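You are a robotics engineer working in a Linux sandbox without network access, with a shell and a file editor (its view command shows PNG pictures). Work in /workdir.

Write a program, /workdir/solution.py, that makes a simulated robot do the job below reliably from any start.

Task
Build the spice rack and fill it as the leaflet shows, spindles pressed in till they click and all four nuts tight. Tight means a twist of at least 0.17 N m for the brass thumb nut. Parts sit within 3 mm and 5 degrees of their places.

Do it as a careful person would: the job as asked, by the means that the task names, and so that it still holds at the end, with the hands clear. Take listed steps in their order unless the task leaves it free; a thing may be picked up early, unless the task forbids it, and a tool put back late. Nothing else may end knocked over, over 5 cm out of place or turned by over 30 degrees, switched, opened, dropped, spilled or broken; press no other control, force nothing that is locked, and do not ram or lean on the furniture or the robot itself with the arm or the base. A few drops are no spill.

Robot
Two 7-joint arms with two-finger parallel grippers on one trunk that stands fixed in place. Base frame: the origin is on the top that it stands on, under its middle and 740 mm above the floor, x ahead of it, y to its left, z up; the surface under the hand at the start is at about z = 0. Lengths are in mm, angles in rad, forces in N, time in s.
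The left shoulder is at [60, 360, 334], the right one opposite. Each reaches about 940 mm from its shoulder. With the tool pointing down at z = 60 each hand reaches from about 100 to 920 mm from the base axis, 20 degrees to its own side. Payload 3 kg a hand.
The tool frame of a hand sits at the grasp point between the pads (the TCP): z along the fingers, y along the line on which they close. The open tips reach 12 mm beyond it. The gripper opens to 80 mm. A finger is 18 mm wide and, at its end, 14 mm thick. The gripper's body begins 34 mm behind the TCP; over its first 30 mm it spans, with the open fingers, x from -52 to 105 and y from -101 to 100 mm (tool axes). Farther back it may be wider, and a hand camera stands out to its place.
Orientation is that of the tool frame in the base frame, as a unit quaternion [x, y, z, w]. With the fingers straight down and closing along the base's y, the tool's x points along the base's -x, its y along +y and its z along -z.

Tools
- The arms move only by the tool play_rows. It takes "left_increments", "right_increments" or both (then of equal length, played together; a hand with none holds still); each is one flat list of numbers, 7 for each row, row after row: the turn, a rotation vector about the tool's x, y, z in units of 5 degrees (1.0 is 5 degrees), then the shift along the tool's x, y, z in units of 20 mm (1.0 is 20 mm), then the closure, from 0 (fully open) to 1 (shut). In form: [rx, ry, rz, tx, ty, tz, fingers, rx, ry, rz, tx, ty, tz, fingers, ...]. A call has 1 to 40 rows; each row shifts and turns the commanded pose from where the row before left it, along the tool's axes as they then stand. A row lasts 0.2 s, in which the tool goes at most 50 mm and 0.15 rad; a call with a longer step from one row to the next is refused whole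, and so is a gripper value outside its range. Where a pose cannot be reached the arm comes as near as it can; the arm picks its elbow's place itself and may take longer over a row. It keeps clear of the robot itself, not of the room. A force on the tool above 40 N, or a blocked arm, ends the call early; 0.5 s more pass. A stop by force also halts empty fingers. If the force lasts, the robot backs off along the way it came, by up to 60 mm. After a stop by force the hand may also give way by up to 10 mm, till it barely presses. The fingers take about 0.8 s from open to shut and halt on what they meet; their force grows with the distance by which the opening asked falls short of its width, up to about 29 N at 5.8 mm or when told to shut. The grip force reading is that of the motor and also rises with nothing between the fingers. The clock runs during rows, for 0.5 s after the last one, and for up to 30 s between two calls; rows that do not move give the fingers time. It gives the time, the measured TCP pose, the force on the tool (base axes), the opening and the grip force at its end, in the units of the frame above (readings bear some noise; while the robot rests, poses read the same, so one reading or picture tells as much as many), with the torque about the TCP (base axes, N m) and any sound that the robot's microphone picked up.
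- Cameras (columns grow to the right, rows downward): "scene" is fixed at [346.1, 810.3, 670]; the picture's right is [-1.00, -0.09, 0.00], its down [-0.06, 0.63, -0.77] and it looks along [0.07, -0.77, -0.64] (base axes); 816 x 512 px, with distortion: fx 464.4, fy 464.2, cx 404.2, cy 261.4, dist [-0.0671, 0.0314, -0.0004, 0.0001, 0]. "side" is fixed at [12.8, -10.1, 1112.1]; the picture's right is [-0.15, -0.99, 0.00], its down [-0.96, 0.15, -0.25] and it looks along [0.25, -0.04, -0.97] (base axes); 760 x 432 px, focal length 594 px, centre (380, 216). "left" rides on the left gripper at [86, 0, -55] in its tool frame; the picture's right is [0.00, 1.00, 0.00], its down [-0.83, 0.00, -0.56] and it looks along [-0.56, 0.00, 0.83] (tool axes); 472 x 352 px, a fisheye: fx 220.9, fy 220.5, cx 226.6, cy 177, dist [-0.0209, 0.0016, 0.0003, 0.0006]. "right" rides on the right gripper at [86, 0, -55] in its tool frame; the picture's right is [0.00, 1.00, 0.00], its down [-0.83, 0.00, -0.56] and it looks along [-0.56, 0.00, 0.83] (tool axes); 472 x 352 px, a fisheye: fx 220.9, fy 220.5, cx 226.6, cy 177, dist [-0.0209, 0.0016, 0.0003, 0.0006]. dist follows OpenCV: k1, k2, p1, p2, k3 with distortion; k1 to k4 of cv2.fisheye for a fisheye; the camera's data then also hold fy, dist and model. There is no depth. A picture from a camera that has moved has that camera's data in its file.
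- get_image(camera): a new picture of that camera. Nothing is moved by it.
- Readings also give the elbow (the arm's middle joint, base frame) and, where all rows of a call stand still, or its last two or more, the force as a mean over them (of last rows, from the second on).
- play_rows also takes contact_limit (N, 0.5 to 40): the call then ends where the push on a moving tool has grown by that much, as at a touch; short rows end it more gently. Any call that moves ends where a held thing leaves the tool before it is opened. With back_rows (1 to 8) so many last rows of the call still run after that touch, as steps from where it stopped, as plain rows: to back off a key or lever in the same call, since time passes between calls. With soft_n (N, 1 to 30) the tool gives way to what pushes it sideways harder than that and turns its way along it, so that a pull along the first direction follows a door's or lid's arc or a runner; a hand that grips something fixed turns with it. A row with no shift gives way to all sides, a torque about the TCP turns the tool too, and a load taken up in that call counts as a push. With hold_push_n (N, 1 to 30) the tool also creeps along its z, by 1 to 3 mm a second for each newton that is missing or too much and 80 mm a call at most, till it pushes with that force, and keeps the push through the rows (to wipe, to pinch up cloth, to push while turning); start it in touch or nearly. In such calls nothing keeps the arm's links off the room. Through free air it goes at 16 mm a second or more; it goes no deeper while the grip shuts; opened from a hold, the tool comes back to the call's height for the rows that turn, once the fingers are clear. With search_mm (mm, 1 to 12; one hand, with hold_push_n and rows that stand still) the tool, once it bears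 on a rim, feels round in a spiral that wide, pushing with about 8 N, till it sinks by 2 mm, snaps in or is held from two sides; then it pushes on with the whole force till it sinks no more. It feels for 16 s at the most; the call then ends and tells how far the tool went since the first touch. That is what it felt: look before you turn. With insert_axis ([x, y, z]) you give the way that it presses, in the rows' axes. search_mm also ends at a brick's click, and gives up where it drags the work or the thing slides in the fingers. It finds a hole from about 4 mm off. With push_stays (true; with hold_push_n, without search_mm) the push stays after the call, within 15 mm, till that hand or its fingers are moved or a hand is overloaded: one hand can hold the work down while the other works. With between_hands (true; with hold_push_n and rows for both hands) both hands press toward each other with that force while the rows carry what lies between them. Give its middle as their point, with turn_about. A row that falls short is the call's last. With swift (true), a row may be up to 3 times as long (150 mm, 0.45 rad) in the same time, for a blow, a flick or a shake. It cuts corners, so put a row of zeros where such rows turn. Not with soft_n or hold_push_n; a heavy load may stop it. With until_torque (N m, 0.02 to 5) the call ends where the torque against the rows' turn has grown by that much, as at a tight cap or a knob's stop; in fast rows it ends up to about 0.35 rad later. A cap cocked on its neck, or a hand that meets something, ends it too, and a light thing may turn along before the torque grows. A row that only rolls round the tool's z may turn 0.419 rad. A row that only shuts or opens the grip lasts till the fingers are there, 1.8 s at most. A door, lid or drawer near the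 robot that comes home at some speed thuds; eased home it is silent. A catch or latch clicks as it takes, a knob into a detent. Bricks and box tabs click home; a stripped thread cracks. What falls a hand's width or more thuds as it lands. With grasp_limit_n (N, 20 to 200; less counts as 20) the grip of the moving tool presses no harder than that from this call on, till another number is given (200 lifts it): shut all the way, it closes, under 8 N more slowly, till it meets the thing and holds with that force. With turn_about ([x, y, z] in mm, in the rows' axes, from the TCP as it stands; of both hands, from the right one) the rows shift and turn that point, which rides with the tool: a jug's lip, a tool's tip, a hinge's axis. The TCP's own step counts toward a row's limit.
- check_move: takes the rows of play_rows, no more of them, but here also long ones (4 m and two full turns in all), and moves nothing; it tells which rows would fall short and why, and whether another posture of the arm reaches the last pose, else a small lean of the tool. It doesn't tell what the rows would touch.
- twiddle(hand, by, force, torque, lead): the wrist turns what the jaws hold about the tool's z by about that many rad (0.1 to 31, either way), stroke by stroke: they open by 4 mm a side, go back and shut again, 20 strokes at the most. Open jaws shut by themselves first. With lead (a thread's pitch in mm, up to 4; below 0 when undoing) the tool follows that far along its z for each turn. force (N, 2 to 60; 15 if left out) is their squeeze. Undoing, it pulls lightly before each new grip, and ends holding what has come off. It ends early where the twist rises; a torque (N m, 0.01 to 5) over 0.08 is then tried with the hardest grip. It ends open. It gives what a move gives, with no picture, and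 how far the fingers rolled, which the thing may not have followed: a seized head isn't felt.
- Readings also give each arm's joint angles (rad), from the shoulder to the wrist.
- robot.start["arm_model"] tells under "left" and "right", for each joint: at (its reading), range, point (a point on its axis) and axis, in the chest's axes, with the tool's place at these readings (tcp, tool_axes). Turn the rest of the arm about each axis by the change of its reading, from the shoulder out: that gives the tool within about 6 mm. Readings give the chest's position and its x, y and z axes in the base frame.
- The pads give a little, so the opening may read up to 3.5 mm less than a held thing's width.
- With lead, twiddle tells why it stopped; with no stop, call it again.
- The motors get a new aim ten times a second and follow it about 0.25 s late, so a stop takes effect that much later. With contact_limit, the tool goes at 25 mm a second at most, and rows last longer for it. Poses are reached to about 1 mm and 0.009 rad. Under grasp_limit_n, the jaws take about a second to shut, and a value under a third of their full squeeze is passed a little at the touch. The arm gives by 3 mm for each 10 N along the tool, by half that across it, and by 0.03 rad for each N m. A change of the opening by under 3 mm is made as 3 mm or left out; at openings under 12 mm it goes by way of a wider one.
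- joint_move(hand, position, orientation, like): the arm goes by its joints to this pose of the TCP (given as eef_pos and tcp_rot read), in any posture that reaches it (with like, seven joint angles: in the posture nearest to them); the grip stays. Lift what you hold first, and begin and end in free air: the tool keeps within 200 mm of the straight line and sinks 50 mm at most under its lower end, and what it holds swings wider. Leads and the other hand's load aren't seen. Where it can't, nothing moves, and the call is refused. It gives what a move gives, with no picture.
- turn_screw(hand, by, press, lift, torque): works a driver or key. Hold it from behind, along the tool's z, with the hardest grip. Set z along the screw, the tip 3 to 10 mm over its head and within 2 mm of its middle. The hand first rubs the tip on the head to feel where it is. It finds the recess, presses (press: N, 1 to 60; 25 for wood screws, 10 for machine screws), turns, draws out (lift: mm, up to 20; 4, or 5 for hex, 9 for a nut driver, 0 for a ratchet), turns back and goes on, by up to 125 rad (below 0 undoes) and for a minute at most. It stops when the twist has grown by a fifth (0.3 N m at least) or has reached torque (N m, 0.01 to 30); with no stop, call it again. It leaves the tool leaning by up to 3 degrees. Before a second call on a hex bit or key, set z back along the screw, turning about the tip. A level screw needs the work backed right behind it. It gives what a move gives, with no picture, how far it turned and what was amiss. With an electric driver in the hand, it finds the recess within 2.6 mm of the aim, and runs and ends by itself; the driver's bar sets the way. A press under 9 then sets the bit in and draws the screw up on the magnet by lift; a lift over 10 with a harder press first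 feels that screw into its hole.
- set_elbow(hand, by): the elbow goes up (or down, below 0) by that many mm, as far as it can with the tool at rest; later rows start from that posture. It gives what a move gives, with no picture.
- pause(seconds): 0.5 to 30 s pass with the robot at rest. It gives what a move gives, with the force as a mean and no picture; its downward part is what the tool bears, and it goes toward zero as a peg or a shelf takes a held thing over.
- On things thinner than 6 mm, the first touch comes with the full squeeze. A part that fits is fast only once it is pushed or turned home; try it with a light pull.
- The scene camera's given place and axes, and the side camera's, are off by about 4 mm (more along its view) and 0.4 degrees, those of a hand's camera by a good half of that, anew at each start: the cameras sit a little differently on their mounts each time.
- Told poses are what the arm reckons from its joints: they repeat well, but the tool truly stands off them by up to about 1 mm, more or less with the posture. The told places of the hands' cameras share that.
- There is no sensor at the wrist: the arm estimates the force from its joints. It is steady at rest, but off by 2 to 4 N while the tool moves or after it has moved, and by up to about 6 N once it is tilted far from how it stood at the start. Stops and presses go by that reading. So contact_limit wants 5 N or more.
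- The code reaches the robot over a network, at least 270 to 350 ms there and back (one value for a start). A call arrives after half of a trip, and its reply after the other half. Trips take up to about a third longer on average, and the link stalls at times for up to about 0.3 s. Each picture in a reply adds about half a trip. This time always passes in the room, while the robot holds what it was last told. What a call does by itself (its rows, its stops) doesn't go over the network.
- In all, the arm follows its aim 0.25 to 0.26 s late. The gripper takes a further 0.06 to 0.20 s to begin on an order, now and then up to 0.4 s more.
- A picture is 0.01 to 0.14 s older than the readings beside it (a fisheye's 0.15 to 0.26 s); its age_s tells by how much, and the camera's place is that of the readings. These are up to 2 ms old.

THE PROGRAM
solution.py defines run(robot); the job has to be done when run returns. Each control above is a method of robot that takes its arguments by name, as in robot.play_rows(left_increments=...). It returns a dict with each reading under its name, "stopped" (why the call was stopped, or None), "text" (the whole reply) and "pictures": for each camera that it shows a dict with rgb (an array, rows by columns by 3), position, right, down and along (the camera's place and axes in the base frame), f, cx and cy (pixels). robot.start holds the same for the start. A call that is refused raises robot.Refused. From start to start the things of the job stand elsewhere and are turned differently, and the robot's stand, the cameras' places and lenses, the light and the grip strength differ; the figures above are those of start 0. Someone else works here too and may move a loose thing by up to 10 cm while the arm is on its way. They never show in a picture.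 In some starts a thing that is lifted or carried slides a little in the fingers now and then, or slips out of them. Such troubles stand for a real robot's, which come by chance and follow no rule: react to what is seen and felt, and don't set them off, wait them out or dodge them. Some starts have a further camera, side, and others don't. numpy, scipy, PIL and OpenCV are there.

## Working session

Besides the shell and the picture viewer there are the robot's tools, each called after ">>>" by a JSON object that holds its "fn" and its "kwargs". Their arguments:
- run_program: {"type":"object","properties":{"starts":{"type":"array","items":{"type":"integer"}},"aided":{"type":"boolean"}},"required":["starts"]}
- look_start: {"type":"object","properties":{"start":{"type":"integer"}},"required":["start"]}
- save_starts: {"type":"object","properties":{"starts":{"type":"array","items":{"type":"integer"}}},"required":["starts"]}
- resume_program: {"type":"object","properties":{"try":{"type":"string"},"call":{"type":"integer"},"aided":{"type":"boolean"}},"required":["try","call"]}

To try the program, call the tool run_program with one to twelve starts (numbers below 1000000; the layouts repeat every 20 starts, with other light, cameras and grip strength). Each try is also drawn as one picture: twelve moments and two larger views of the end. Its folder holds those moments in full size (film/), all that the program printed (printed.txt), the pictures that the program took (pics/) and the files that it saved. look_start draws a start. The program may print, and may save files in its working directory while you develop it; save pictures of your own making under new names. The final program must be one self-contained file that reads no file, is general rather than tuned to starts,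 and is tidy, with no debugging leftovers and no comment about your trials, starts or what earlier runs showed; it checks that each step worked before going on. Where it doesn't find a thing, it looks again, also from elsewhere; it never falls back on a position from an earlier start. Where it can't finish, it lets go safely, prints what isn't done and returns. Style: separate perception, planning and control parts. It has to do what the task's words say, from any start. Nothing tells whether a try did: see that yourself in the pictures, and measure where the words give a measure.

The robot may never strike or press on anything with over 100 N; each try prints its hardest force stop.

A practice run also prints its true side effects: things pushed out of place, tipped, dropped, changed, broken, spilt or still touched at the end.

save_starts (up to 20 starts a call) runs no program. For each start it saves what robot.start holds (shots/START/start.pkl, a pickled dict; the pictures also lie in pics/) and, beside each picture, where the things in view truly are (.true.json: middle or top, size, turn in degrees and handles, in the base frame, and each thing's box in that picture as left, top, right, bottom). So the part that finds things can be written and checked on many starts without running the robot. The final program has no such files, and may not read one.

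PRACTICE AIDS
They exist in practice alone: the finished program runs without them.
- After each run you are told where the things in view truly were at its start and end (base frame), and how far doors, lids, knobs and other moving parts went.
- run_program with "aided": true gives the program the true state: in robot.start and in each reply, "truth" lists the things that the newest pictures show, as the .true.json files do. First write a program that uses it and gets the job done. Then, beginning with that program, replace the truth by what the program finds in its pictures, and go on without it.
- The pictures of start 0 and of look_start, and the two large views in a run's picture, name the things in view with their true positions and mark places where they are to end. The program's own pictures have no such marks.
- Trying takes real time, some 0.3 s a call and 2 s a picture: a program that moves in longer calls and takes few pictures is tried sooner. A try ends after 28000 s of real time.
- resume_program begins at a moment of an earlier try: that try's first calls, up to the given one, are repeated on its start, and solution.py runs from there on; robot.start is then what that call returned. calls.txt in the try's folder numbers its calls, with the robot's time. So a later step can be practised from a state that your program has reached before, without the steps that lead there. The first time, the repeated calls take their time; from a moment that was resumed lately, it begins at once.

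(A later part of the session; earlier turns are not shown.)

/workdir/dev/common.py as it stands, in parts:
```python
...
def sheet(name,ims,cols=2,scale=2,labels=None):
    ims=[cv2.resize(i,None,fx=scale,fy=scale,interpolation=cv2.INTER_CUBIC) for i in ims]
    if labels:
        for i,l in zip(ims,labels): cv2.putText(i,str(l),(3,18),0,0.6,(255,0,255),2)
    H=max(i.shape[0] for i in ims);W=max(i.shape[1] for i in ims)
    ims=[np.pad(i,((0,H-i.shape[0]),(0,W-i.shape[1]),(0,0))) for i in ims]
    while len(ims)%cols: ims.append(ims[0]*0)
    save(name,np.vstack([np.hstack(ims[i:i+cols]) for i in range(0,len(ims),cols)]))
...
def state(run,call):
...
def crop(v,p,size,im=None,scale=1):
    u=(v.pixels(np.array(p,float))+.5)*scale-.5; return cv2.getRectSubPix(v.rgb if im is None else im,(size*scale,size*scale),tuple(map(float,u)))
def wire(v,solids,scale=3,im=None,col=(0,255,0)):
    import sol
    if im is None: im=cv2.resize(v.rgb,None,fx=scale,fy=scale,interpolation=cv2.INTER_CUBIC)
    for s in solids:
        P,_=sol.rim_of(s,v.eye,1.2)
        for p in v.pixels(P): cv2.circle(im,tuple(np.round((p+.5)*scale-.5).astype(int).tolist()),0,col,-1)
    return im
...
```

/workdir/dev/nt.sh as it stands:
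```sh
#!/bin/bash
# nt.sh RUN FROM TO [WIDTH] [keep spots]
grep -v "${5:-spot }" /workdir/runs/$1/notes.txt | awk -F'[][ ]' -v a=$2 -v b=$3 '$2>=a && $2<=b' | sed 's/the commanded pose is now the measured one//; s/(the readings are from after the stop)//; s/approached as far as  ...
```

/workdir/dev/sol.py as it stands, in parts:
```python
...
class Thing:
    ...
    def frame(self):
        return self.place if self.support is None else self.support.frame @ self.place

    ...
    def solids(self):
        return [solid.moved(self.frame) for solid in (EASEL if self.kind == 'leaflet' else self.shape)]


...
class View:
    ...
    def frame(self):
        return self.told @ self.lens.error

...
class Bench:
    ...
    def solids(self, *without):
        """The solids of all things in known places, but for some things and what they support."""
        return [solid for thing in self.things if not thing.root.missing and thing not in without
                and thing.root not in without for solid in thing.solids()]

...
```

```bash
cd /workdir; cat src/f_grasps.py
```

```text
# ======================================================================================================
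# Planning: grasps and transfers
# ======================================================================================================

DOWN = turn(y=np.pi)
CEILING = 108.0
TABLE_HALF_WIDTH = 420.0
TILTS = (0.0, 0.12, 0.24, 0.36, 0.48, 0.62, 0.76, 0.9, 1.1, 1.3, 1.5)


def raised(frame, height):
    return shift(z=height) @ frame


def tips_below(tilt):
    """How far the fingertips reach below the TCP of a hand that tilts about the line on which its jaws close."""
    return 12 * np.cos(tilt) + 9 * np.abs(np.sin(tilt))


def spins(count):
    return [turn(z=2 * np.pi * i / count) for i in range(count)]


def flips(height):
    return spins(2) + [spin @ shift(z=height) @ turn(x=np.pi) for spin in spins(2)]


def lying_grasps(radius, height, lower_height):
    """Grasps that take a round part where it lies: most of them can stand it up, the others only move it."""
    choices = [(height, tilt, 2 + abs(tilt - 0.8)) for tilt in TILTS[5:]] + [(lower_height, tilt, 3.5) for tilt in (1.57, 1.95, 2.3)]
    grasps = []
    for z, tilt, cost in choices:
        offset = max(1.5 + tips_below(np.pi / 2 - tilt) - radius, 0)
        grasps += [(side * offset, z + offset / np.tan(tilt), side * tilt, cost) for side in (1, -1)]
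    return grasps


class Hold:
    """How a kind of part is held: the TCP's height on it, the jaws' reading, and the freedom that is left.

    `turns` are the motions that leave the part as it is, and `offsets` maps places along the part to how
    unwelcome they are. The hand may tilt about the line on which its jaws close. `further` lists grasps
    of last resort, each as offset, height, tilt and cost. Jaws that come down askew by one of the `skews`
    swing the part into line as they close. All of it refers to the part in the stance.
    """

    def __init__(self, height, width, turns, offsets, most_tilt, yaws=(0.0,), skews=(0.0,), spare=18.0, further=(),
                 stance=np.eye(4)):
        self.width, self.wide, self.loose, self.turns = width, width + spare, width + min(spare - 5, 22), np.array(turns)
        tilts = sorted({sign * tilt for tilt in TILTS for sign in (1, -1) if tilt <= most_tilt})
        choices = [(x, max(height, 1.5 + tips_below(t)), t, cost + 2.5 * abs(t)) for x, cost in offsets.items() for t in tilts]
        choices = list(itertools.product(choices + list(further), yaws, skews))
        self.costs = np.array([cost + abs(skew) for (*_, cost), _, skew in choices])
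        self.approaches, self.grasps = (
            inverse(stance) @ [on_table(x, 0, yaw + share * skew, z) @ DOWN @ turn(y=t) for (x, z, t, _), yaw, skew in choices]
            for share in (1, 0))


ACROSS = (np.pi / 2, -np.pi / 2)
RAIL_HOLD = Hold(13.5, 19.3, spins(2), {0: 0, -25: 0.5, 25: 0.5, -50: 1.2, 50: 1.2, -85: 3.0, 85: 3.0, -110: 5.0, 110: 5.0}, 0.9)
HOLDS = {
    'shelf': Hold(24.5, 12.5, spins(1), {0: 0}, 0.24, yaws=ACROSS, spare=27),
    'back board': Hold(50, 8.6, flips(60), {-28: 0, 0: 0.4, 28: 0.6, -55: 0.6, 55: 1.0, -85: 2.0, 85: 2.0}, 1.1),
    'spindle': Hold(54, 12.8, spins(24), {0: 0}, 0.9, further=lying_grasps(6.5, 48, 24)),
    'end board': Hold(44, 21.6, flips(50), {0: 0, -16: 0.5, 16: 0.5, -37: 3.0, 37: 3.0}, 1.3),
    'grooved rail': RAIL_HOLD,
    'bored rail': RAIL_HOLD,
    'nut': Hold(NUT_HEIGHT, 20.6, spins(24), {0: 0}, 0.9, further=lying_grasps(10.5, 8, 7) + [(-2.5, 0.5, 0.8 - np.pi, 3)]),
    **{jar: Hold(85, 43.5, spins(24), {0: 0}, 0.48, further=lying_grasps(22, 85, 25)) for jar in JARS},
}
FLAT_HOLDS = {
    'back board': Hold(13.5, 59.6, flips(60), {0: 0, -20: 0.5, 20: 0.5}, 0.9, stance=STANCES['back board'][FLAT]),
    'end board': Hold(16.5, 49.6, flips(50), {-28: 0, 28: 0, 0: 1.0}, 0.9, stance=STANCES['end board'][FLAT]),
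}
SKEW_HOLD = Hold(44, 21.6, flips(50), {0: 3, -25: 3.5, 25: 3.5}, 0.76, skews=(0.4, -0.4, 0.75, -0.75), spare=42)
LYING_HOLDS = {
    'spindle': [Hold(6.5, 67.5, spins(2), {0: 3}, 0.62, yaws=ACROSS, spare=12, stance=STANCES['spindle'][ON_END]),
                Hold(6.5, 12.8, spins(2), {0: 3, -20: 3.5, 20: 3.5}, 0.62, yaws=(0, np.pi), skews=(0.35, -0.35, 0.7, -0.7),
                     spare=32, stance=STANCES['spindle'][ON_END])],
    'back board': [Hold(13.5, 59.6, flips(60), {-50: 3, 50: 3, -75: 4, 75: 4, -100: 5, 100: 5}, 0.76, stance=STANCES['back board'][FLAT])],
    'end board': [Hold(16.5, 49.6, flips(50), {0: 3, -35: 3.5, 35: 3.5}, 0.76, skews=(0, 0.4, -0.4), spare=30,
                       stance=STANCES['end board'][FLAT])],
    'nut': [Hold(10.5, 16.6, spins(2), {0: 3}, 0.76, yaws=ACROSS, stance=STANCES['nut'][ON_END])],
    **{jar: [Hold(30, 43.5, spins(2), {0: 3, -30: 3.5, 30: 3.5}, 0.76, yaws=(0, np.pi), skews=(0, 0.3, -0.3, 0.6, -0.6),
                  spare=36, stance=STANCES[jar][ON_END])] for jar in JARS},
}
UNSTEADY = ('back board', 'spindle')


def hold_for(thing):
    return FLAT_HOLDS[thing.kind] if thing.kind in BOARDS and thing.stance == FLAT else HOLDS[thing.kind]


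def rough_holds(thing):
    """Holds that only serve to get a thing out of a tight place."""
    if thing.stance == UPRIGHT:
        return [SKEW_HOLD] if thing.kind == 'end board' else []
    return LYING_HOLDS.get(thing.kind, [])


class Seat:
    """Where a kind of part belongs on the shelf.

    `entry` tells how far above that it meets what it goes into, and `resting` how far above that it
    comes to rest before it is pressed or turned home.
    """

    def __init__(self, kind, place, entry, resting=0.0):
        self.kind, self.place, self.entry, self.resting = kind, place, entry, resting


def seats_of(jar_order):
    """The leaflet's steps, in their order."""
    return [Seat('back board', shift(0, STUD_Y, 12), 6),
            *(Seat('spindle', shift(x, -STUD_Y, 8), 10, 1.5) for x in SPINDLE_X),
            *(Seat('end board', on_table(x, 0, np.pi / 2, SHELF_TOP), 71) for x in (STUD_X, -STUD_X)),
            Seat('grooved rail', shift(0, STUD_Y, 68), 21), Seat('bored rail', shift(0, -STUD_Y, 68), 21),
            *(Seat('nut', shift(x * STUD_X, y * STUD_Y, 78), 11, 6) for x, y in ((1, 1), (-1, -1), (1, -1), (-1, 1))),
            *(Seat(f'{colour} jar', shift(x, 0, 10), 8) for colour, x in zip(jar_order, POCKET_X))]


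class Stop:
    """One end of a transfer: the part's pose, and the arm's postures above it and at it."""

    def __init__(self, cost, frame=None, postures=None):
        self.cost, self.frame, self.postures = cost, frame, postures


def stops_at(space, frames, grasps, opening, lifts, near=None):
    """For each grasp, the easiest way down to a part that may stand in any of the poses; the first lift is preferred."""
    hand = hand_spheres(opening)
    tools = frames @ grasps[:, None]
    tilts = np.arccos(np.clip(-tools[..., 2, 2], -1, 1))
    costs = 6 * shortfall(tools[..., 2, 3] - tips_below(tilts), -1, 1.4) + 2 * ramp(tilts, 0.9, 1.5)
    costs[(np.abs(tools[..., 2, 1]) > 0.1) | (tilts > 1.55)] = np.inf
    sound = np.isfinite(costs)
    if sound.any():
        costs[sound] += 2 * shortfall(space.hand_gaps(tools[sound], hand), 1.4, 8)
    postures, strains = np.zeros(costs.shape + (2, 7)), np.full(costs.shape, np.inf)
    for lift, extra in zip(lifts, (0.0, 1.0)):
        wanted = np.isfinite(costs) & (strains.min(1, keepdims=True) > 2 * extra)
        if wanted.any():
            found, strain = space.reach(np.stack([raised(tools[wanted], lift), tools[wanted]], 1), hand)
            better = strain + extra < strains[wanted]
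            postures[wanted] = np.where(better[:, None, None], found, postures[wanted])
            strains[wanted] = np.minimum(strain + extra, strains[wanted])
    costs += strains
    order = costs if near is None else costs + 0.25 * posture_distance(postures[:, :, 0], near)
    return [Stop(costs[i, j], frames[j], postures[i, j]) for i, j in enumerate(order.argmin(1))]


class Transfer:
    """One arm takes a thing by one of a hold's grasps to a goal: its seat, or for the time being a spot on the table."""

    def __init__(self, arm, thing, hold, index, start, end, goal, seat):
        self.arm, self.thing, self.hold, self.start, self.end, self.goal, self.seat = arm, thing, hold, start, end, goal, seat
        self.approach, self.grasp, self.cost = hold.approaches[index], hold.grasps[index], hold.costs[index] + start.cost + end.cost


def bother_of_moving(thing):
    return 0.8 + thing.shape[0].half[0] / 70


def can_twirl(grasp):
    return tilt_of(DOWN @ grasp) < 0.11


def cheapest(options):
    options = [option for option in options if option is not None and np.isfinite(option.cost)]
    return min(options, key=lambda option: option.cost, default=None)


class Planner:
    """Chooses arms, grasps and places to put things by, from what is believed about the table."""

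    def __init__(self, arms, bench):
        self.arms, self.bench = arms, bench

    def space(self, arm, *without, alone=False):
        return Space(arm.chain, arm.other.chain, self.bench.solids(*without), None if alone else arm.other.body())

    def stops(self, arm, thing, hold, frame, grasps, opening, seat=None, without=(), near=None):
        """The ways down to a thing, if it stood at the frame."""
        space = self.space(arm, thing, *without, alone=True)
        solids = [solid.moved(frame) for solid in thing.shape]
        space.things += solids[thing.kind == 'shelf':]
        least_lift = max(seat.entry + 14, 36) if seat else 36
        full_lift = CEILING - min(solid.frame[2, 3] - solid.extent[2] for solid in solids)
        found = stops_at(space, frame @ hold.turns, grasps, opening, (max(full_lift, least_lift), least_lift), near)
        if seat and seat.kind == 'nut':
            for stop, grasp in zip(found, grasps):
                stop.cost += self._twirling(space, stop, grasp) if np.isfinite(stop.cost) else 0
        return found

    @staticmethod
    def _twirling(space, stop, grasp):
        """The strain of turning the hand all round over a stud; a hand that leans has to come again for that."""
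        if not can_twirl(grasp):
            return 4.0 if tilt_of(DOWN @ grasp) > 0.55 else np.inf
        postures = np.tile(stop.postures[1], (16, 1))
        postures[:, 6] = np.linspace(space.chain.low[6], space.chain.high[6], 16)
        of_hand, _, spare = space.gaps(postures, hand_spheres(36))
        return float(shortfall(of_hand.min(), 1.0, 1.5) + 1.5 * shortfall(spare.min(), 6, 35))

    def transfer(self, things, goal, seat=None, without=(), hold=None):
        """The easiest way for one arm to bring one of the things straight to the goal."""
        hold, best = hold or hold_for(things[0]), None
        on_stud = seat and seat.kind == 'nut' and things[0].seat is seat
        for low, high in ((-1, 0.0),) if on_stud else ((-1, 0.65), (0.65, 1.7), (1.7, np.inf)):
            chosen = np.flatnonzero((hold.costs > low) & (hold.costs <= high))
            for arm in self.arms:
                if not len(chosen) or best and best.cost < low + 0.6:
                    continue
                ends = self.stops(arm, things[0], hold, goal, hold.grasps[chosen], hold.loose, seat, without)
                usable = [(i, end) for i, end in zip(chosen, ends) if hold.costs[i] + end.cost < (best.cost if best else np.inf)]
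                for thing in things if usable else ():
                    approaches = hold.approaches[[i for i, _ in usable]]
                    starts = self.stops(arm, thing, hold, thing.frame, approaches, hold.wide, thing.seat, without)
                    best = cheapest([best] + [Transfer(arm, thing, hold, i, start, end, goal, seat)
                                              for (i, end), start in zip(usable, starts)])
        return best

    def _table_poses(self, thing, bearing):
        """Footings for a thing on the table before the robot, the spheres that it fills there, and how unhandy each is.

        A toppled part is best laid with its top towards a shoulder, and with room there for a leaning hand.
        """
        top = bearing[:3, 2] * (1, 1, 0)
        spheres = thing.bulk.moved(bearing).spheres(25)
        if not is_upright(bearing):
            yaws = np.arange(-4, 4) * np.pi / 4
            spheres = np.vstack([spheres, [(*(85 * top + side * np.cross(top, (0, 0, 70)))[:2], 85, 18) for side in (-1, 0, 1)]])
        else:
            yaws = [0.0] if thing.shape[0].is_round else yaw_of(thing.frame) + np.arange(-6, 6) * np.pi / 12
        frames = np.array([on_table(x, y, yaw) for yaw in yaws for x in range(160, 560, 20) for y in range(-400, 401, 20)])
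        centres = spheres[:, :3] @ frames[:, :3, :3].transpose(0, 2, 1) + frames[:, None, :3, 3]
        ways = np.array([arm.chain.shoulder[:2] - frames[:, :2, 3] for arm in self.arms])
        reach = np.linalg.norm(ways, axis=-1)
        costs = ((np.maximum(330 - reach, 0) + np.maximum(reach - 640, 0)).sum(0) / 100
                 + np.linalg.norm(frames[:, :2, 3] - (330, 0), axis=1) / 700
                 - 0.8 * ((unit(ways) * (frames[:, :2, :3] @ top)).sum(-1) * ramp(reach, 300, 450)).max(0))
        kept = (np.abs(centres[..., 1]) + spheres[:, 3]).max(1) < TABLE_HALF_WIDTH
        return frames[kept], (centres[kept], spheres[:, 3]), costs[kept]

    @staticmethod
    def _best_apart(frames, costs, count):
        best = []
        while len(best) < count and np.isfinite(costs.min()):
            best.append(frames[costs.argmin()])
            alike = frames[:, :2, 0] @ best[-1][:2, 0] > 0.8
            costs[alike & (np.linalg.norm(frames[:, :2, 3] - best[-1][:2, 3], axis=1) < 70)] = np.inf
        return best

    def free_spots(self, thing, bearing, count, shun=()):
        """Poses for a thing with a bearing on the open table, the roomiest and handiest first."""
        frames, spheres, costs = self._table_poses(thing, bearing)
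        costs += 2 * shortfall(gap_to_solids(*spheres, self.bench.solids(thing) + self.bench.fixed + list(shun)), 22, 110)
        return [frame @ bearing for frame in self._best_apart(frames, costs, count)]

    def spots_for_load(self, arm):
        """Where an arm can set down what it holds, the easiest first; a spindle is best laid down, all else stood up."""
        thing = arm.load
        spots = [] if arm.taken_from is None else [(4.0, arm.taken_from)]
        for bearing in STANCES[thing.kind]:
            unwelcome = 3.0 * (is_upright(bearing) == (thing.kind == 'spindle'))
            spots += [(unwelcome + 0.15 * rank, spot) for rank, spot in enumerate(self.free_spots(thing, bearing, 12))]
        costs = [cost + self.stops(arm, thing, arm.hold, spot, inverse(thing.place)[None], arm.hold.loose)[0].cost
                 for cost, spot in spots]
        return [spots[i][1] for i in np.argsort(costs) if np.isfinite(costs[i])]

    def has_room(self, thing, frame):
        spheres = thing.bulk.moved(frame).spheres(25)
        return gap_to_solids(spheres[None, :, :3], spheres[:, 3], self.bench.solids(thing))[0] > 5

    def sites(self, count):
        """Poses for the shelf that leave a hand room to turn over each stud, even if parts have to make way."""
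        bench = self.bench
        frames, spheres, costs = self._table_poses(bench.shelf, np.eye(4))
        studs = np.array([(x, y, 130) for x in (-STUD_X, STUD_X) for y in (-STUD_Y, STUD_Y)])
        studs = studs @ frames[:, :3, :3].transpose(0, 2, 1) + frames[:, None, :3, 3]
        costs += (2 * shortfall(gap_to_solids(studs, 145.0, bench.fixed + bench.leaflet.solids()), 0, 70)
                  + shortfall(gap_to_solids(*spheres, bench.solids(bench.shelf, *bench.loose())), 25, 90))
        for thing in bench.loose():
            costs += bother_of_moving(thing) * (1 - 0.9 * ramp(gap_to_solids(*spheres, thing.solids()), 22, 23))
        return self._best_apart(frames, costs, count)

    def in_the_way(self, site):
        """The loose parts that stand on a site for the shelf."""
        spheres = self.bench.shelf.shape[0].moved(site).spheres(25)
        return [thing for thing in self.bench.loose() if gap_to_solids(spheres[None, :, :3], spheres[:, 3], thing.solids()) < 17]

    def aside(self, thing, shun=(), bearing=None, holds=None):
        """A transfer of a loose thing to a free spot, with the bearing that it has unless another is given."""
        spots, options = self.free_spots(thing, thing.bearing if bearing is None else bearing, 6, shun), []
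        for hold in [hold_for(thing), *rough_holds(thing)] if holds is None else holds:
            for spot in spots:
                options.append(self.transfer([thing], spot, hold=hold))
                if options[-1] and options[-1].end.cost < 1.5:
                    break
            if any(option and option.cost < 5 for option in options):
                break
        return cheapest(options)

    def eased(self, transfer, things):
        """The transfer, unless it is hard to begin and a rough hold gets one of the things into the open more easily."""
        if transfer and transfer.start.cost < 3:
            return transfer
        return cheapest([transfer] + [self.aside(thing, holds=rough_holds(thing)) for thing in things])

    def relay(self, things, goal, seat, bound):
        """A first leg to a free spot from where the thing can be brought to the goal, if both cost less than the bound."""
        best, (count, easy) = None, (6, 1.5) if things[0].stance == UPRIGHT else (25, 2.5)
        for spot in self.free_spots(things[0], things[0].bearing, count):
            second = self.transfer([Thing(things[0].kind, spot)], goal, seat, things)
            first = second and second.cost < bound - 1.5 and self.transfer(things, spot)
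            if first and first.cost + second.cost + 1.5 < bound:
                best, bound = first, first.cost + second.cost + 1.5
                if max(second.start.cost, first.end.cost) < easy:
                    break
        return best

    def clearing(self, things, goals, seat=None, shun=()):
        """A transfer that takes a loose thing out of the way, so that one of the things gets to one of the goals."""
        places = [thing.frame for thing in things] + goals[:1]
        distances = {other: min(other.solids()[0].distance(place[:3, 3]) for place in places) for other in self.bench.loose()}
        for other in sorted(distances, key=distances.get):
            if other not in things and distances[other] < 240:
                if any(self.transfer(things, goal, None if index else seat, [other]) for index, goal in enumerate(goals)):
                    radius = max(distances[other] + 50, 130)
                    best = self.aside(other, [*shun, *(cylinder(radius, (0, 50), None, *place[:2, 3]) for place in places)])
                    if best:
                        return best
        return None

    def righting(self, thing, seat):
        """A transfer that gets a toppled part a step nearer to its seat.

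        A flat board is first stood on its end. A nut that is upside down is let go on its rim, and falls on its side.
        """
        bearing = np.eye(4)
        if thing.kind in BOARDS and thing.stance == FLAT:
            bearing = STANCES[thing.kind][ON_END]
        elif thing.stance == UPSIDE_DOWN:
            bearing = NUT_ON_ITS_RIM
        if is_upright(bearing) and thing.kind in ('nut', *UNSTEADY):
            goals = [self.bench.shelf.frame @ seat.place]
            direct = self.transfer([thing], goals[0], seat)
        else:
            goals, seat = self.free_spots(thing, bearing, 2), None
            direct = self.aside(thing, bearing=bearing, holds=[hold_for(thing)])
        if not goals or direct and direct.start.cost < 3:
            return direct
        return (self.eased(self.relay([thing], goals[0], seat, direct.cost if direct else np.inf) or direct, [thing])
                or self.clearing([thing], goals[:1] + self.free_spots(thing, thing.bearing, 2), seat))

    def next_transfer(self, seat):
        """What to do next so that the seat gets its part."""
        things = [thing for thing in self.bench.of(seat.kind) if not thing.fitted and not thing.missing]
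        things = [thing for thing in things if thing.support is self.bench.shelf] or things
        for thing in [thing for thing in things if thing.stance != UPRIGHT]:
            things.remove(thing)
            transfer = self.righting(thing, seat)
            if transfer:
                return transfer
        if not things:
            return None
        goal = self.bench.shelf.frame @ seat.place
        direct = self.transfer(things, goal, seat)
        if direct and (direct.cost < 3 or direct.thing.seat is seat) or seat.kind in UNSTEADY:
            return direct or self.clearing(things, [goal], seat)
        return (self.eased(self.relay(things, goal, seat, direct.cost if direct else np.inf) or direct, things)
                or self.clearing(things, [goal] + self.free_spots(things[0], np.eye(4), 2), seat))

    def hardship(self, frame, seats, bound):
        """How hard the rack would be to build on a shelf at the frame; infinite once that passes the bound."""
        shelf, total = self.bench.shelf, 0.0
        place, shelf.place = shelf.place, frame
        for seat in seats[11:7:-1] + seats[5::-1]:
            thing, hold = self.bench.of(seat.kind)[0], HOLDS[seat.kind]
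            if thing.support is None:
                easy = hold.costs < 0.7
                cost = min(stop.cost + extra for arm in self.arms for extra, stop in zip(hold.costs[easy], self.stops(
                    arm, thing, hold, frame @ seat.place, hold.grasps[easy], hold.loose, seat, self.bench.loose())))
            else:
                transfer = self.transfer(self.bench.of(seat.kind), frame @ seat.place, seat, self.bench.loose())
                cost = transfer.cost if transfer else np.inf
            total += max(cost - 1.5, 0)
            if total >= bound:
                break
        shelf.place = place
        return total if total < bound else np.inf

    def better_site(self, seats):
        """Where the shelf has to go for the hands to get at it, or None if it may stay."""
        shelf, best = self.bench.shelf, None
        bound = self.hardship(shelf.frame, seats, np.inf) - 4
        note(f'hardship {bound + 4:.1f}', 2)
        for site in self.sites(8) if bound > 0 else ():
            bother = sum(map(bother_of_moving, self.in_the_way(site)))
            if bother < bound and self.transfer([shelf], site, without=self.bench.loose()):
                hardship = bother + self.hardship(site, seats, bound - bother)
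                note(f'  site {np.round(site[:2, 3])} {np.degrees(yaw_of(site)):.0f} {bother:.1f} {hardship:.1f}', 3)
                if hardship < bound:
                    best, bound = site, hardship - 1
        return best

    def towards_site(self, site):
        """What to do next so that the shelf gets to the site."""
        shelf = self.bench.shelf
        shun = [shelf.shape[0].grown(15).moved(site)]
        for thing in self.in_the_way(site):
            return self.aside(thing, shun) or self.clearing([thing], self.free_spots(thing, thing.bearing, 2, shun), shun=shun)
        return self.transfer([shelf], site) or self.clearing([shelf], [site], shun=shun)

    def hemmed_in(self, seats):
        """A transfer that takes a part away from where the growing rack would shut it in."""
        bench = self.bench
        loose = bench.loose()
        for thing in loose:
            if bench.shelf.solids()[0].distance(thing.frame[:3, 3]) < 140:
                hold = hold_for(thing)
                rack = [Thing(seat.kind, seat.place, bench.shelf) for seat in seats[:[s.kind for s in seats].index(thing.kind)]]
                bench.things += rack
                later = min(stop.cost + extra for arm in self.arms for extra, stop in zip(
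                    hold.costs, self.stops(arm, thing, hold, thing.frame, hold.grasps, hold.wide, None, loose)))
                del bench.things[-len(rack):]
                if later > 3.5:
                    best = self.aside(thing)
                    if best and best.cost < later - 1:
                        return best
        return None


# ======================================================================================================
# Planning: travel and places to look from
# ======================================================================================================

UNSEEN = [box((-100, 800), 2000, (0, 130)), box((440, 800), 2000, (0, 270))]
LOOKOUTS = [(170, 50), (400, 90), (400, 330), (350, 560), (130, 650)]
FURTHER_LOOKOUTS = [(280, -40), (470, 200), (280, 220), (300, 430), (480, 470), (240, 660), (0, 620)]
LOOKOUT_HEIGHT = 420.0


class Navigator:
    """Finds routes for the arms, and postures from which to look."""

    def __init__(self, bench):
        self.bench, self.random = bench, np.random.default_rng(0)

    def space(self, arm):
        unseen = UNSEEN if self.bench.leaflet.missing else []
        return Space(arm.chain, arm.other.chain, self.bench.solids() + unseen, arm.other.body())

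    def route(self, arm, goal):
        """Keeps above the height of all parts and well clear of everything, as far as there is a way to."""
        high, hand = self.space(arm), arm.hand()
        lowest = (arm.chain.spheres([arm.posture, goal], hand)[1][..., 2] - hand[:, 3]).min()
        if lowest > CEILING - 18:
            high.things.append(box((-200, 800), 2000, (0, CEILING - 25)))
        for space, margins in ((high, (25, 30, 15)), (self.space(arm), (20, 25, 8)), (self.space(arm), (12, 16, 2))):
            route = space.route(arm.posture, goal, hand, margins, self.random)
            if route:
                return route
        return None

    def ways_aside(self, arm, postures, hand):
        """Postures for the other arm that leave room for these, the best first; none if there is room."""
        def room(spheres):
            return min(gap_to_spheres(*spheres_of, spheres[None, :, :3], spheres[:, 3]).min(), 130)

        other = arm.other
        spheres_of = np.concatenate(arm.chain.spheres(postures, hand), 1), np.append(arm.chain.body[:, 3], hand[:, 3])
        rests = resting_postures(other.chain)
        rooms = np.array([room(other.chain.filled(rest, other.hand())) for rest in rests])
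        if other.tool[2, 3] > 380 and room(other.body()) > rooms.max() - 8:
            return []
        return rests[np.argsort(4 * np.arange(len(rests)) - rooms)]

    def lookouts(self):
        """Two rounds of spots to look from; the second differs each time."""
        return LOOKOUTS, FURTHER_LOOKOUTS + self.random.uniform(-35, 35, np.shape(FURTHER_LOOKOUTS))

    def lookout(self, arm, x, y):
        """A posture that has the camera look straight down from high above a spot, or None."""
        heading = np.arctan2(y - arm.chain.shoulder[1], x - arm.chain.shoulder[0])
        turns = np.array([0, 0.8, -0.8])
        tools = [[on_table(x, y, heading + np.pi / 2 + angle, LOOKOUT_HEIGHT) @ turn(x=np.pi) @ inverse(arm.lens.seat)]
                 for angle in turns]
        postures, strains = self.space(arm).reach(tools, arm.hand())
        best = (strains + np.abs(turns)).argmin()
        return postures[best, 0] if np.isfinite(strains[best]) else None

    def _ease(self, space, postures, hand):
        return space.strain(postures, hand) + 2 * shortfall(space.gaps(postures, hand)[0], 10, 20)

    def round_of(self, arm, frame):
        """Four postures above a thing that differ only by the wrist's turn."""
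        space, hand, chain = self.space(arm), arm.hand(), arm.chain
        space.other = None
        heading = np.arctan2(*(frame[:2, 3] - chain.shoulder[:2])[::-1])
        choices = np.array(list(itertools.product((0, 70, -70), (0, 70, -70), (0, 0.3, -0.3, 0.55))))
        tools = [[on_table(*frame[:2, 3], heading, 160 + 60 * abs(tilt)) @ shift(x, y) @ DOWN @ turn(y=tilt)] for x, y, tilt in choices]
        postures, strains = space.reach(tools, hand)
        rounds = np.repeat(postures, 4, 1)
        rounds[..., 6] = (chain.low[6] + chain.high[6]) / 2 + np.array([-2.2, -0.75, 0.75, 2.2])
        costs = strains + self._ease(space, rounds.reshape(-1, 7), hand).reshape(-1, 4).max(1) + np.abs(choices) @ (0.01, 0.01, 2)
        return rounds[costs.argmin()] if np.isfinite(costs.min()) else []

    def side_view(self, arm, posture, target):
        """A posture near the given one from which the camera sees a point from another side, or None."""
        space, chain = self.space(arm), arm.chain
        choices = np.array(list(itertools.product((1.57, -1.57, 1.05, -1.05, 2.1, -2.1), (0, 60))))
        tools = np.array([raised(chain.forward(posture)[0], height) @ turn(z=angle) for angle, height in choices])
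        seeds = posture + np.outer(choices[:, 0], np.eye(7)[6]) * chain.roll_sense
        postures, reached = chain.solve(tools, np.clip(seeds, chain.low, chain.high))
        eyes = (tools @ arm.lens.seat)[:, :3, 3]
        hidden = [nearest_hit(eye, unit(target - eye)[None], space.things)[0] < np.linalg.norm(target - eye) - 30 for eye in eyes]
        costs = (self._ease(space, postures, arm.hand()) + np.abs(np.abs(choices[:, 0]) - 1.57) + choices[:, 1] / 200
                 + 0.15 * posture_distance(postures, arm.posture) + 1.5 * np.array(hidden) + np.where(reached, 0, np.inf))
        return postures[costs.argmin()] if np.isfinite(costs.min()) else None
```

```bash
cd /workdir; dev/nt.sh 028_start55 175 245 190 xxx | grep -v "twiddle"; cat dev/common.py
```

```text
[175 370s] INJECT end board at [168. 78. 168.]
[176 372s] play_rows: heard: thud
[178 375s] SETBACK the end board slipped out of the jaws
[208 425s] spot end board 0 0.59 0.26 [226. 176.]
[208 425s] spot end board 2 0.75 0.67 [199. 175.]
[208 425s] areas [(2, 101, 5631)]
[208 425s] end board by right cost 2.9 stance 2 tilt 0.1>1.5 x -28 to [ 458. -142.]
[218 451s] spot end board 0 0.59 0.38 [233. 177.]
[218 451s] spot end board 0 0.39 0.24 [232. 176.]
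[218 451s] spot end board 2 0.75 0.43 [201. 172.]
[218 451s] spot end board 2 0.71 0.47 [198. 172.]
[218 451s] areas [(0, 100, 8046), (2, 100, 10951), (2, 101, 10593)]
[218 451s] TRUE end board [-0.4 0.6 9. ] tilt 114 yaw 1.9
[221 461s] grip 53.2
[221 461s] SETBACK the jaws did not close on the end board
[223 464s] end board by right cost 3.3 stance 2 tilt 0.2>1.3 x -28 to [ 458. -142.]
[226 469s] spot end board 0 0.56 0.06 [213. 196.]
[226 469s] spot end board 0 0.38 0.16 [230. 172.]
[226 469s] spot end board 2 0.72 0.54 [200. 169.]
[226 469s] spot end board 2 0.58 0.47 [199. 172.]
[226 469s] spot end board 2 0.71 0.54 [200. 170.]
[226 469s] areas [(2, 100, 5642), (2, 99, 5434), (2, 100, 5605)]
[226 469s] TRUE end board [1.6 3.5 9. ] tilt 113 yaw -0.0
[229 478s] grip 53.4
[229 478s] SETBACK the jaws did not close on the end board
[231 482s] end board by right cost 3.3 stance 2 tilt 0.1>1.5 x -28 to [ 458. -142.]
[238 496s] spot end board 0 0.56 0.36 [232. 176.]
[238 496s] spot end board 0 0.40 0.23 [231. 175.]
[238 496s] spot end board 2 0.75 0.43 [199. 172.]
[238 496s] spot end board 2 0.75 0.41 [200. 171.]
[238 496s] areas [(0, 100, 8255), (2, 98, 11396), (2, 100, 11401)]
[238 496s] TRUE end board [-1. 0.5 9. ] tilt 113 yaw 0.8
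[241 506s] grip 53.5
[241 506s] SETBACK the jaws did not close on the end board
[243 509s] end board by right cost 3.6 stance 2 tilt 0.1>1.5 x -28 to [ 458. -142.]
[243 509s] SETBACK the right arm finds no way
[243 509s] end board by right cost 4.5 stance 2 tilt 0.1>1.5 x -28 to [ 458. -142.]
import pickle, json, glob, numpy as np, cv2
from PIL import Image
def load(s): return pickle.load(open(f'/workdir/shots/{s}/start.pkl','rb'))
def truth(s):
    T={}
    for f in glob.glob(f'/workdir/shots/{s}/pics/*.true.json'):
        for t in json.load(open(f))['things']:
            T[(t['name'],tuple(t['centre']))]=t
    return sorted(T.values(),key=lambda t:t['name'])
def save(name,img,scale=1):
    if scale!=1: img=cv2.resize(img,None,fx=scale,fy=scale,interpolation=cv2.INTER_CUBIC)
    Image.fromarray(np.ascontiguousarray(img).astype(np.uint8)).save('/workdir/dev/'+name)
import os
def pic(run,n):
    f=sorted(glob.glob(f'/workdir/runs/{run}*/pics/{n:03d}_*.png'))[0] if isinstance(n,int) else glob.glob(f'/workdir/runs/{run}*/pics/{n}.png')[0]
    d=json.load(open(f[:-4]+'.json')); d={k:(np.array(v) if isinstance(v,list) else v) for k,v in d.items()}
    d['rgb']=np.array(Image.open(f).convert('RGB')); return d
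def sheet(name,ims,cols=2,scale=2,labels=None):
    ims=[cv2.resize(i,None,fx=scale,fy=scale,interpolation=cv2.INTER_CUBIC) for i in ims]
    if labels:
        for i,l in zip(ims,labels): cv2.putText(i,str(l),(3,18),0,0.6,(255,0,255),2)
    H=max(i.shape[0] for i in ims);W=max(i.shape[1] for i in ims)
    ims=[np.pad(i,((0,H-i.shape[0]),(0,W-i.shape[1]),(0,0))) for i in ims]
    while len(ims)%cols: ims.append(ims[0]*0)
    save(name,np.vstack([np.hstack(ims[i:i+cols]) for i in range(0,len(ims),cols)]))
def project(c,P):
    P=np.asarray(P,float)-c['position']
    x,y,z=P@c['right'],P@c['down'],P@c['along']
    if c.get('model')=='fisheye':
        r=np.hypot(x,y)+1e-12; th=np.arctan2(r,z); k=c['dist']; t2=th*th
        s=th*(1+t2*(k[0]+t2*(k[1]+t2*(k[2]+t2*k[3]))))/r
        a,b=x*s,y*s
    else:
        a,b=x/z,y/z
        if 'dist' in c:
            k1,k2,p1,p2,k3=c['dist']; r2=a*a+b*b; m=1+r2*(k1+r2*(k2+r2*k3))
            a,b=a*m+2*p1*a*b+p2*(r2+2*a*a), b*m+p1*(r2+2*b*b)+2*p2*a*b
    return np.stack([c['cx']+c['f']*a,c['cy']+c.get('fy',c['f'])*b],-1)
def plane(c,o,u,v,ur,vr,res):
    U,V=np.meshgrid(np.arange(ur[0],ur[1],res),np.arange(vr[1],vr[0],-res))
    P=np.array(o)+U[...,None]*np.array(u)+V[...,None]*np.array(v)
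    q=project(c,P).astype(np.float32)
    return cv2.remap(c['rgb'],q[...,0],q[...,1],cv2.INTER_CUBIC)
def top(c,x,y,yaw,z,ur,vr,res,grid=10):
    a=np.radians(yaw); im=plane(c,[x,y,z],[np.cos(a),np.sin(a),0],[-np.sin(a),np.cos(a),0],ur,vr,res)
    if grid:
      for u in range(int(np.ceil(ur[0]/grid))*grid,ur[1],grid):
        for v in range(int(np.ceil(vr[0]/grid))*grid,vr[1],grid):
            cv2.circle(im,(int(round((u-ur[0])/res)),int(round((vr[1]-v)/res))),2 if u==0 or v==0 else 1,(0,0,255),-1)
    return im
from scipy.optimize import least_squares
def tri(obs):
    r=least_squares(lambda P:np.concatenate([project(c,P)-np.array(u) for c,u in obs]),[300,0,50.])
    return np.round(r.x,1),np.round(np.abs(r.fun).max(),1)
def onz(c,u,z):
    r=least_squares(lambda P:project(c,[P[0],P[1],z])-np.array(u),c['position'][:2]+c['along'][:2]*100); return np.round(r.x,1)
def stream(f):
    out=[]; f=open(f,'rb')
    while True:
        try: out.append(pickle.load(f))
        except Exception: return out
def log(run):
    if os.path.exists(f'/workdir/runs/{run}/log.stream'): o=stream(f'/workdir/runs/{run}/log.stream'); return o[0],o[1:]
    return pickle.load(open((glob.glob(f'/workdir/runs/{run}/log.pkl') or glob.glob(f'/workdir/runs/{run}*/log.pkl'))[0],'rb'))
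def pics(run):
    return [list(r['pictures'].values())[0] for n,k,r in log(run)[1] if n=='get_image']
def views(run):
    import sol
    st,items=log(run); rd=dict(st)
    class R: start=st
    A={h:sol.Arm(R,h,rd) for h in('left','right')}; V=[]; A['left'].other=A['right']; A['right'].other=A['left']
    for i,(n,k,r) in enumerate(items):
        if isinstance(r,str): continue
        rd.update(r)
        if n=='get_image' and k['camera'] in A:
            a=A[k['camera']]; v=sol.View(r['pictures'][a.name],a.lens,a.tool,a.opening,np.concatenate([a.body()[:(a.chain.links<=3).sum()],a.other.body()])); v.name=a.name; v.call=i+1; v.truth=r.get('truth'); V.append(v)
    return V,A,st
def draw(v,solids,others=(),scale=2,reach=3):
    import sol
    im=cv2.resize(v.rgb,None,fx=scale,fy=scale,interpolation=cv2.INTER_CUBIC)
    e=sol.Edges(v,list(solids),list(others)+v.hand(loaded=False),reach,{})
    m=e.misses(np.eye(4),None)
    for p,f,d in zip(v.pixels(e.points),e.found,m):
        cv2.circle(im,tuple(np.round((p+.5)*scale-.5).astype(int).tolist()),1,(0,255,0) if f and abs(d)<1.2 else (255,0,0) if f else (0,0,255),-1)
    return im
def rect(v,F,ur,vr,res,grid=10):
    "picture on the plane xy of frame F"
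    import sol
    U,W=np.meshgrid(np.arange(ur[0],ur[1],res),np.arange(vr[1],vr[0],-res))
    q=v.pixels(sol.carry(F,np.stack([U,W,0*U],-1))).astype(np.float32)
    im=cv2.remap(v.rgb,q[...,0],q[...,1],cv2.INTER_CUBIC)
    for u in range(int(np.ceil(ur[0]/grid))*grid,int(ur[1]),grid):
        for w in range(int(np.ceil(vr[0]/grid))*grid,int(vr[1]),grid):
            cv2.circle(im,(int(round((u-ur[0])/res)),int(round((vr[1]-w)/res))),2 if u==0 or w==0 else 1,(0,0,255),-1)
    return im
def fitdims(make,p0,views,others=(),rounds=4,reach=(6,3,2,2)):
    "make(p)->solids; fits p by edges"
    import sol
    p=np.array(p0,float)
    for r in reach:
        S=make(p); E=[]
        for v in views:
            for i,s in enumerate(S):
                if s.colour is None: continue
                rest=[sol.Solid(x.frame,x.half,x.is_round,None) if j!=i else x for j,x in enumerate(S)]
                e=sol.Edges(v,rest,list(others)+v.hand(),r,{}); E.append((i,e,s.local(e.points)/s.half))
        def res(q):
            S=make(q)
            return np.concatenate([(e.places-(e.normals*e.view.pixels(sol.carry(S[i].frame,l*S[i].half))).sum(1))[e.found] for i,e,l in E]+[(q-p0)*.02])
        o=least_squares(res,p,loss='cauchy',f_scale=r/4); p=o.x
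    return np.round(p,2),round(float(np.median(np.abs(o.fun))),2)
def calibrated(run,S0,last=27):
    import sol
    V,A,st=views(run)
    for h in A:
        vs=[v for v in V if v.name==h and v.call<last and v.eye[2]<300]
        A[h].shelf=sol.Fit(sol.SHAPES['shelf'],S0,vs,[],sol.STANDING,(10,6,3,2,2),calibrate=True).frame
    return {v.call:v for v in V},A
NAMES={'rack shelf board':'shelf','gallery spindle':'spindle','brass thumb nut':'nut','paprika jar':'red jar','turmeric jar':'yellow jar','oregano jar':'green jar','pepper jar':'black jar'}
def true_things(s):
    import sol
    out=[]
    for t in truth(s%20):
        k=NAMES.get(t['name'],t['name'])
        out.append(sol.Thing(k,sol.on_table(*t['centre'][:2],np.radians(t['yaw']+(90 if k=='end board' else 0)),t['foot_top_z'][0])))
        if k=='back board': out.append(sol.Thing('holder',out[-1].frame@sol.shift(z=-16)))
    return out
def state(run,call):
    "bench and views as they were at a follow_up/take_stock after the call"
    import sol
    V,A,st=views(run); rec=[r for r in stream(f'/workdir/runs/{run}/states.stream') if r[0]==call and r[1]!='load'][-1]
    B=sol.Bench(sol.POLE+A['left'].chain.stand+A['right'].chain.stand); B.things=[]
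    for k,p,s,m,f,*fl in rec[4]:
        t={'leaflet':B.leaflet,'shelf':B.shelf,'holder':B.holder}.get(k) or sol.Thing(k); t.place,t.missing,t.fitted=p,m,f; t.fallen=bool(fl and fl[0])
        t.support={'shelf':B.shelf,'holder':B.holder}.get(s); B.things.append(t)
    vs=[v for v in V if v.call<=call][-rec[2]:]
    for v,(e,l) in zip(vs,rec[5]): v.lens.error=e; v.lens.is_calibrated=abs(e[0,3])>0; v.load=[sol.Solid(*x) for x in l]
    return B,vs,(B.things[rec[3]] if rec[3] is not None else None),A
def crop(v,p,size,im=None,scale=1):
    u=(v.pixels(np.array(p,float))+.5)*scale-.5; return cv2.getRectSubPix(v.rgb if im is None else im,(size*scale,size*scale),tuple(map(float,u)))
def wire(v,solids,scale=3,im=None,col=(0,255,0)):
    import sol
    if im is None: im=cv2.resize(v.rgb,None,fx=scale,fy=scale,interpolation=cv2.INTER_CUBIC)
    for s in solids:
        P,_=sol.rim_of(s,v.eye,1.2)
        for p in v.pixels(P): cv2.circle(im,tuple(np.round((p+.5)*scale-.5).astype(int).tolist()),0,col,-1)
    return im
def states(run,tag='follow'):
    "yields (call, bench, views, target, arms) for each recorded state"
    import sol
    V,A,st=views(run)
    for rec in stream(f'/workdir/runs/{run}/states.stream'):
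        if rec[1]!=tag: continue
        B=sol.Bench(sol.POLE+A['left'].chain.stand+A['right'].chain.stand); B.things=[]
        for row in rec[4]:
            k,p,s,m,f=row[:5]
            t={'leaflet':B.leaflet,'shelf':B.shelf,'holder':B.holder}.get(k) or sol.Thing(k); t.place,t.missing,t.fitted=p,m,f
            t.fallen=len(row)>5 and row[5]
            t.support={'shelf':B.shelf,'holder':B.holder}.get(s); B.things.append(t)
        vs=[v for v in V if v.call<=rec[0]][-rec[2]:]
        for v,(e,l) in zip(vs,rec[5]): v.lens.error=e; v.lens.is_calibrated=abs(e[0,3])>0; v.load=[sol.Solid(*x) for x in l]
        yield rec[0],B,vs,(B.things[rec[3]] if rec[3] is not None else None),A
def error(thing,vs):
    "true minus believed, in the thing's axes; yaw; true tilt"
    import sol
    kind,frame=thing.kind,thing.frame
    if kind=='holder': kind,frame='back board',frame@sol.shift(z=16)
    T=[t for v in vs[::-1] for t in v.truth or [] if NAMES.get(t['name'],t['name'])==kind]
    if not T: return None
    t=min(T,key=lambda t:np.linalg.norm(frame[:2,3]-t['centre'][:2]))
    d=(t['yaw']+90*(kind=='end board')-np.degrees(sol.yaw_of(frame))+90)%180-90
    e=(np.array(t['centre'])-frame[:3,3])@frame[:3,:3]
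    return np.array([e[0],e[1],0 if sol.SHAPES[kind][0].is_round else d]) if np.hypot(*e[:2])<110 else None
```

```bash
cd /workdir/dev; cat > t1.py <<'E'
import sys; from common import *; import sol
ims=[]
for a in sys.argv[1:]:
    run,call=a.split('@'); B,vs,t,A=state(run,int(call))
    for v in vs[-2:]:
        ims.append(crop(v,t.solids()[0].frame[:3,3],150,wire(v,t.solids()),3))
sheet('o.png',ims,cols=2 if len(ims)<5 else 4,scale=1 if len(ims)<5 else .7)
E
python3 t1.py 028_start55@218
```

```text
(no output)
```

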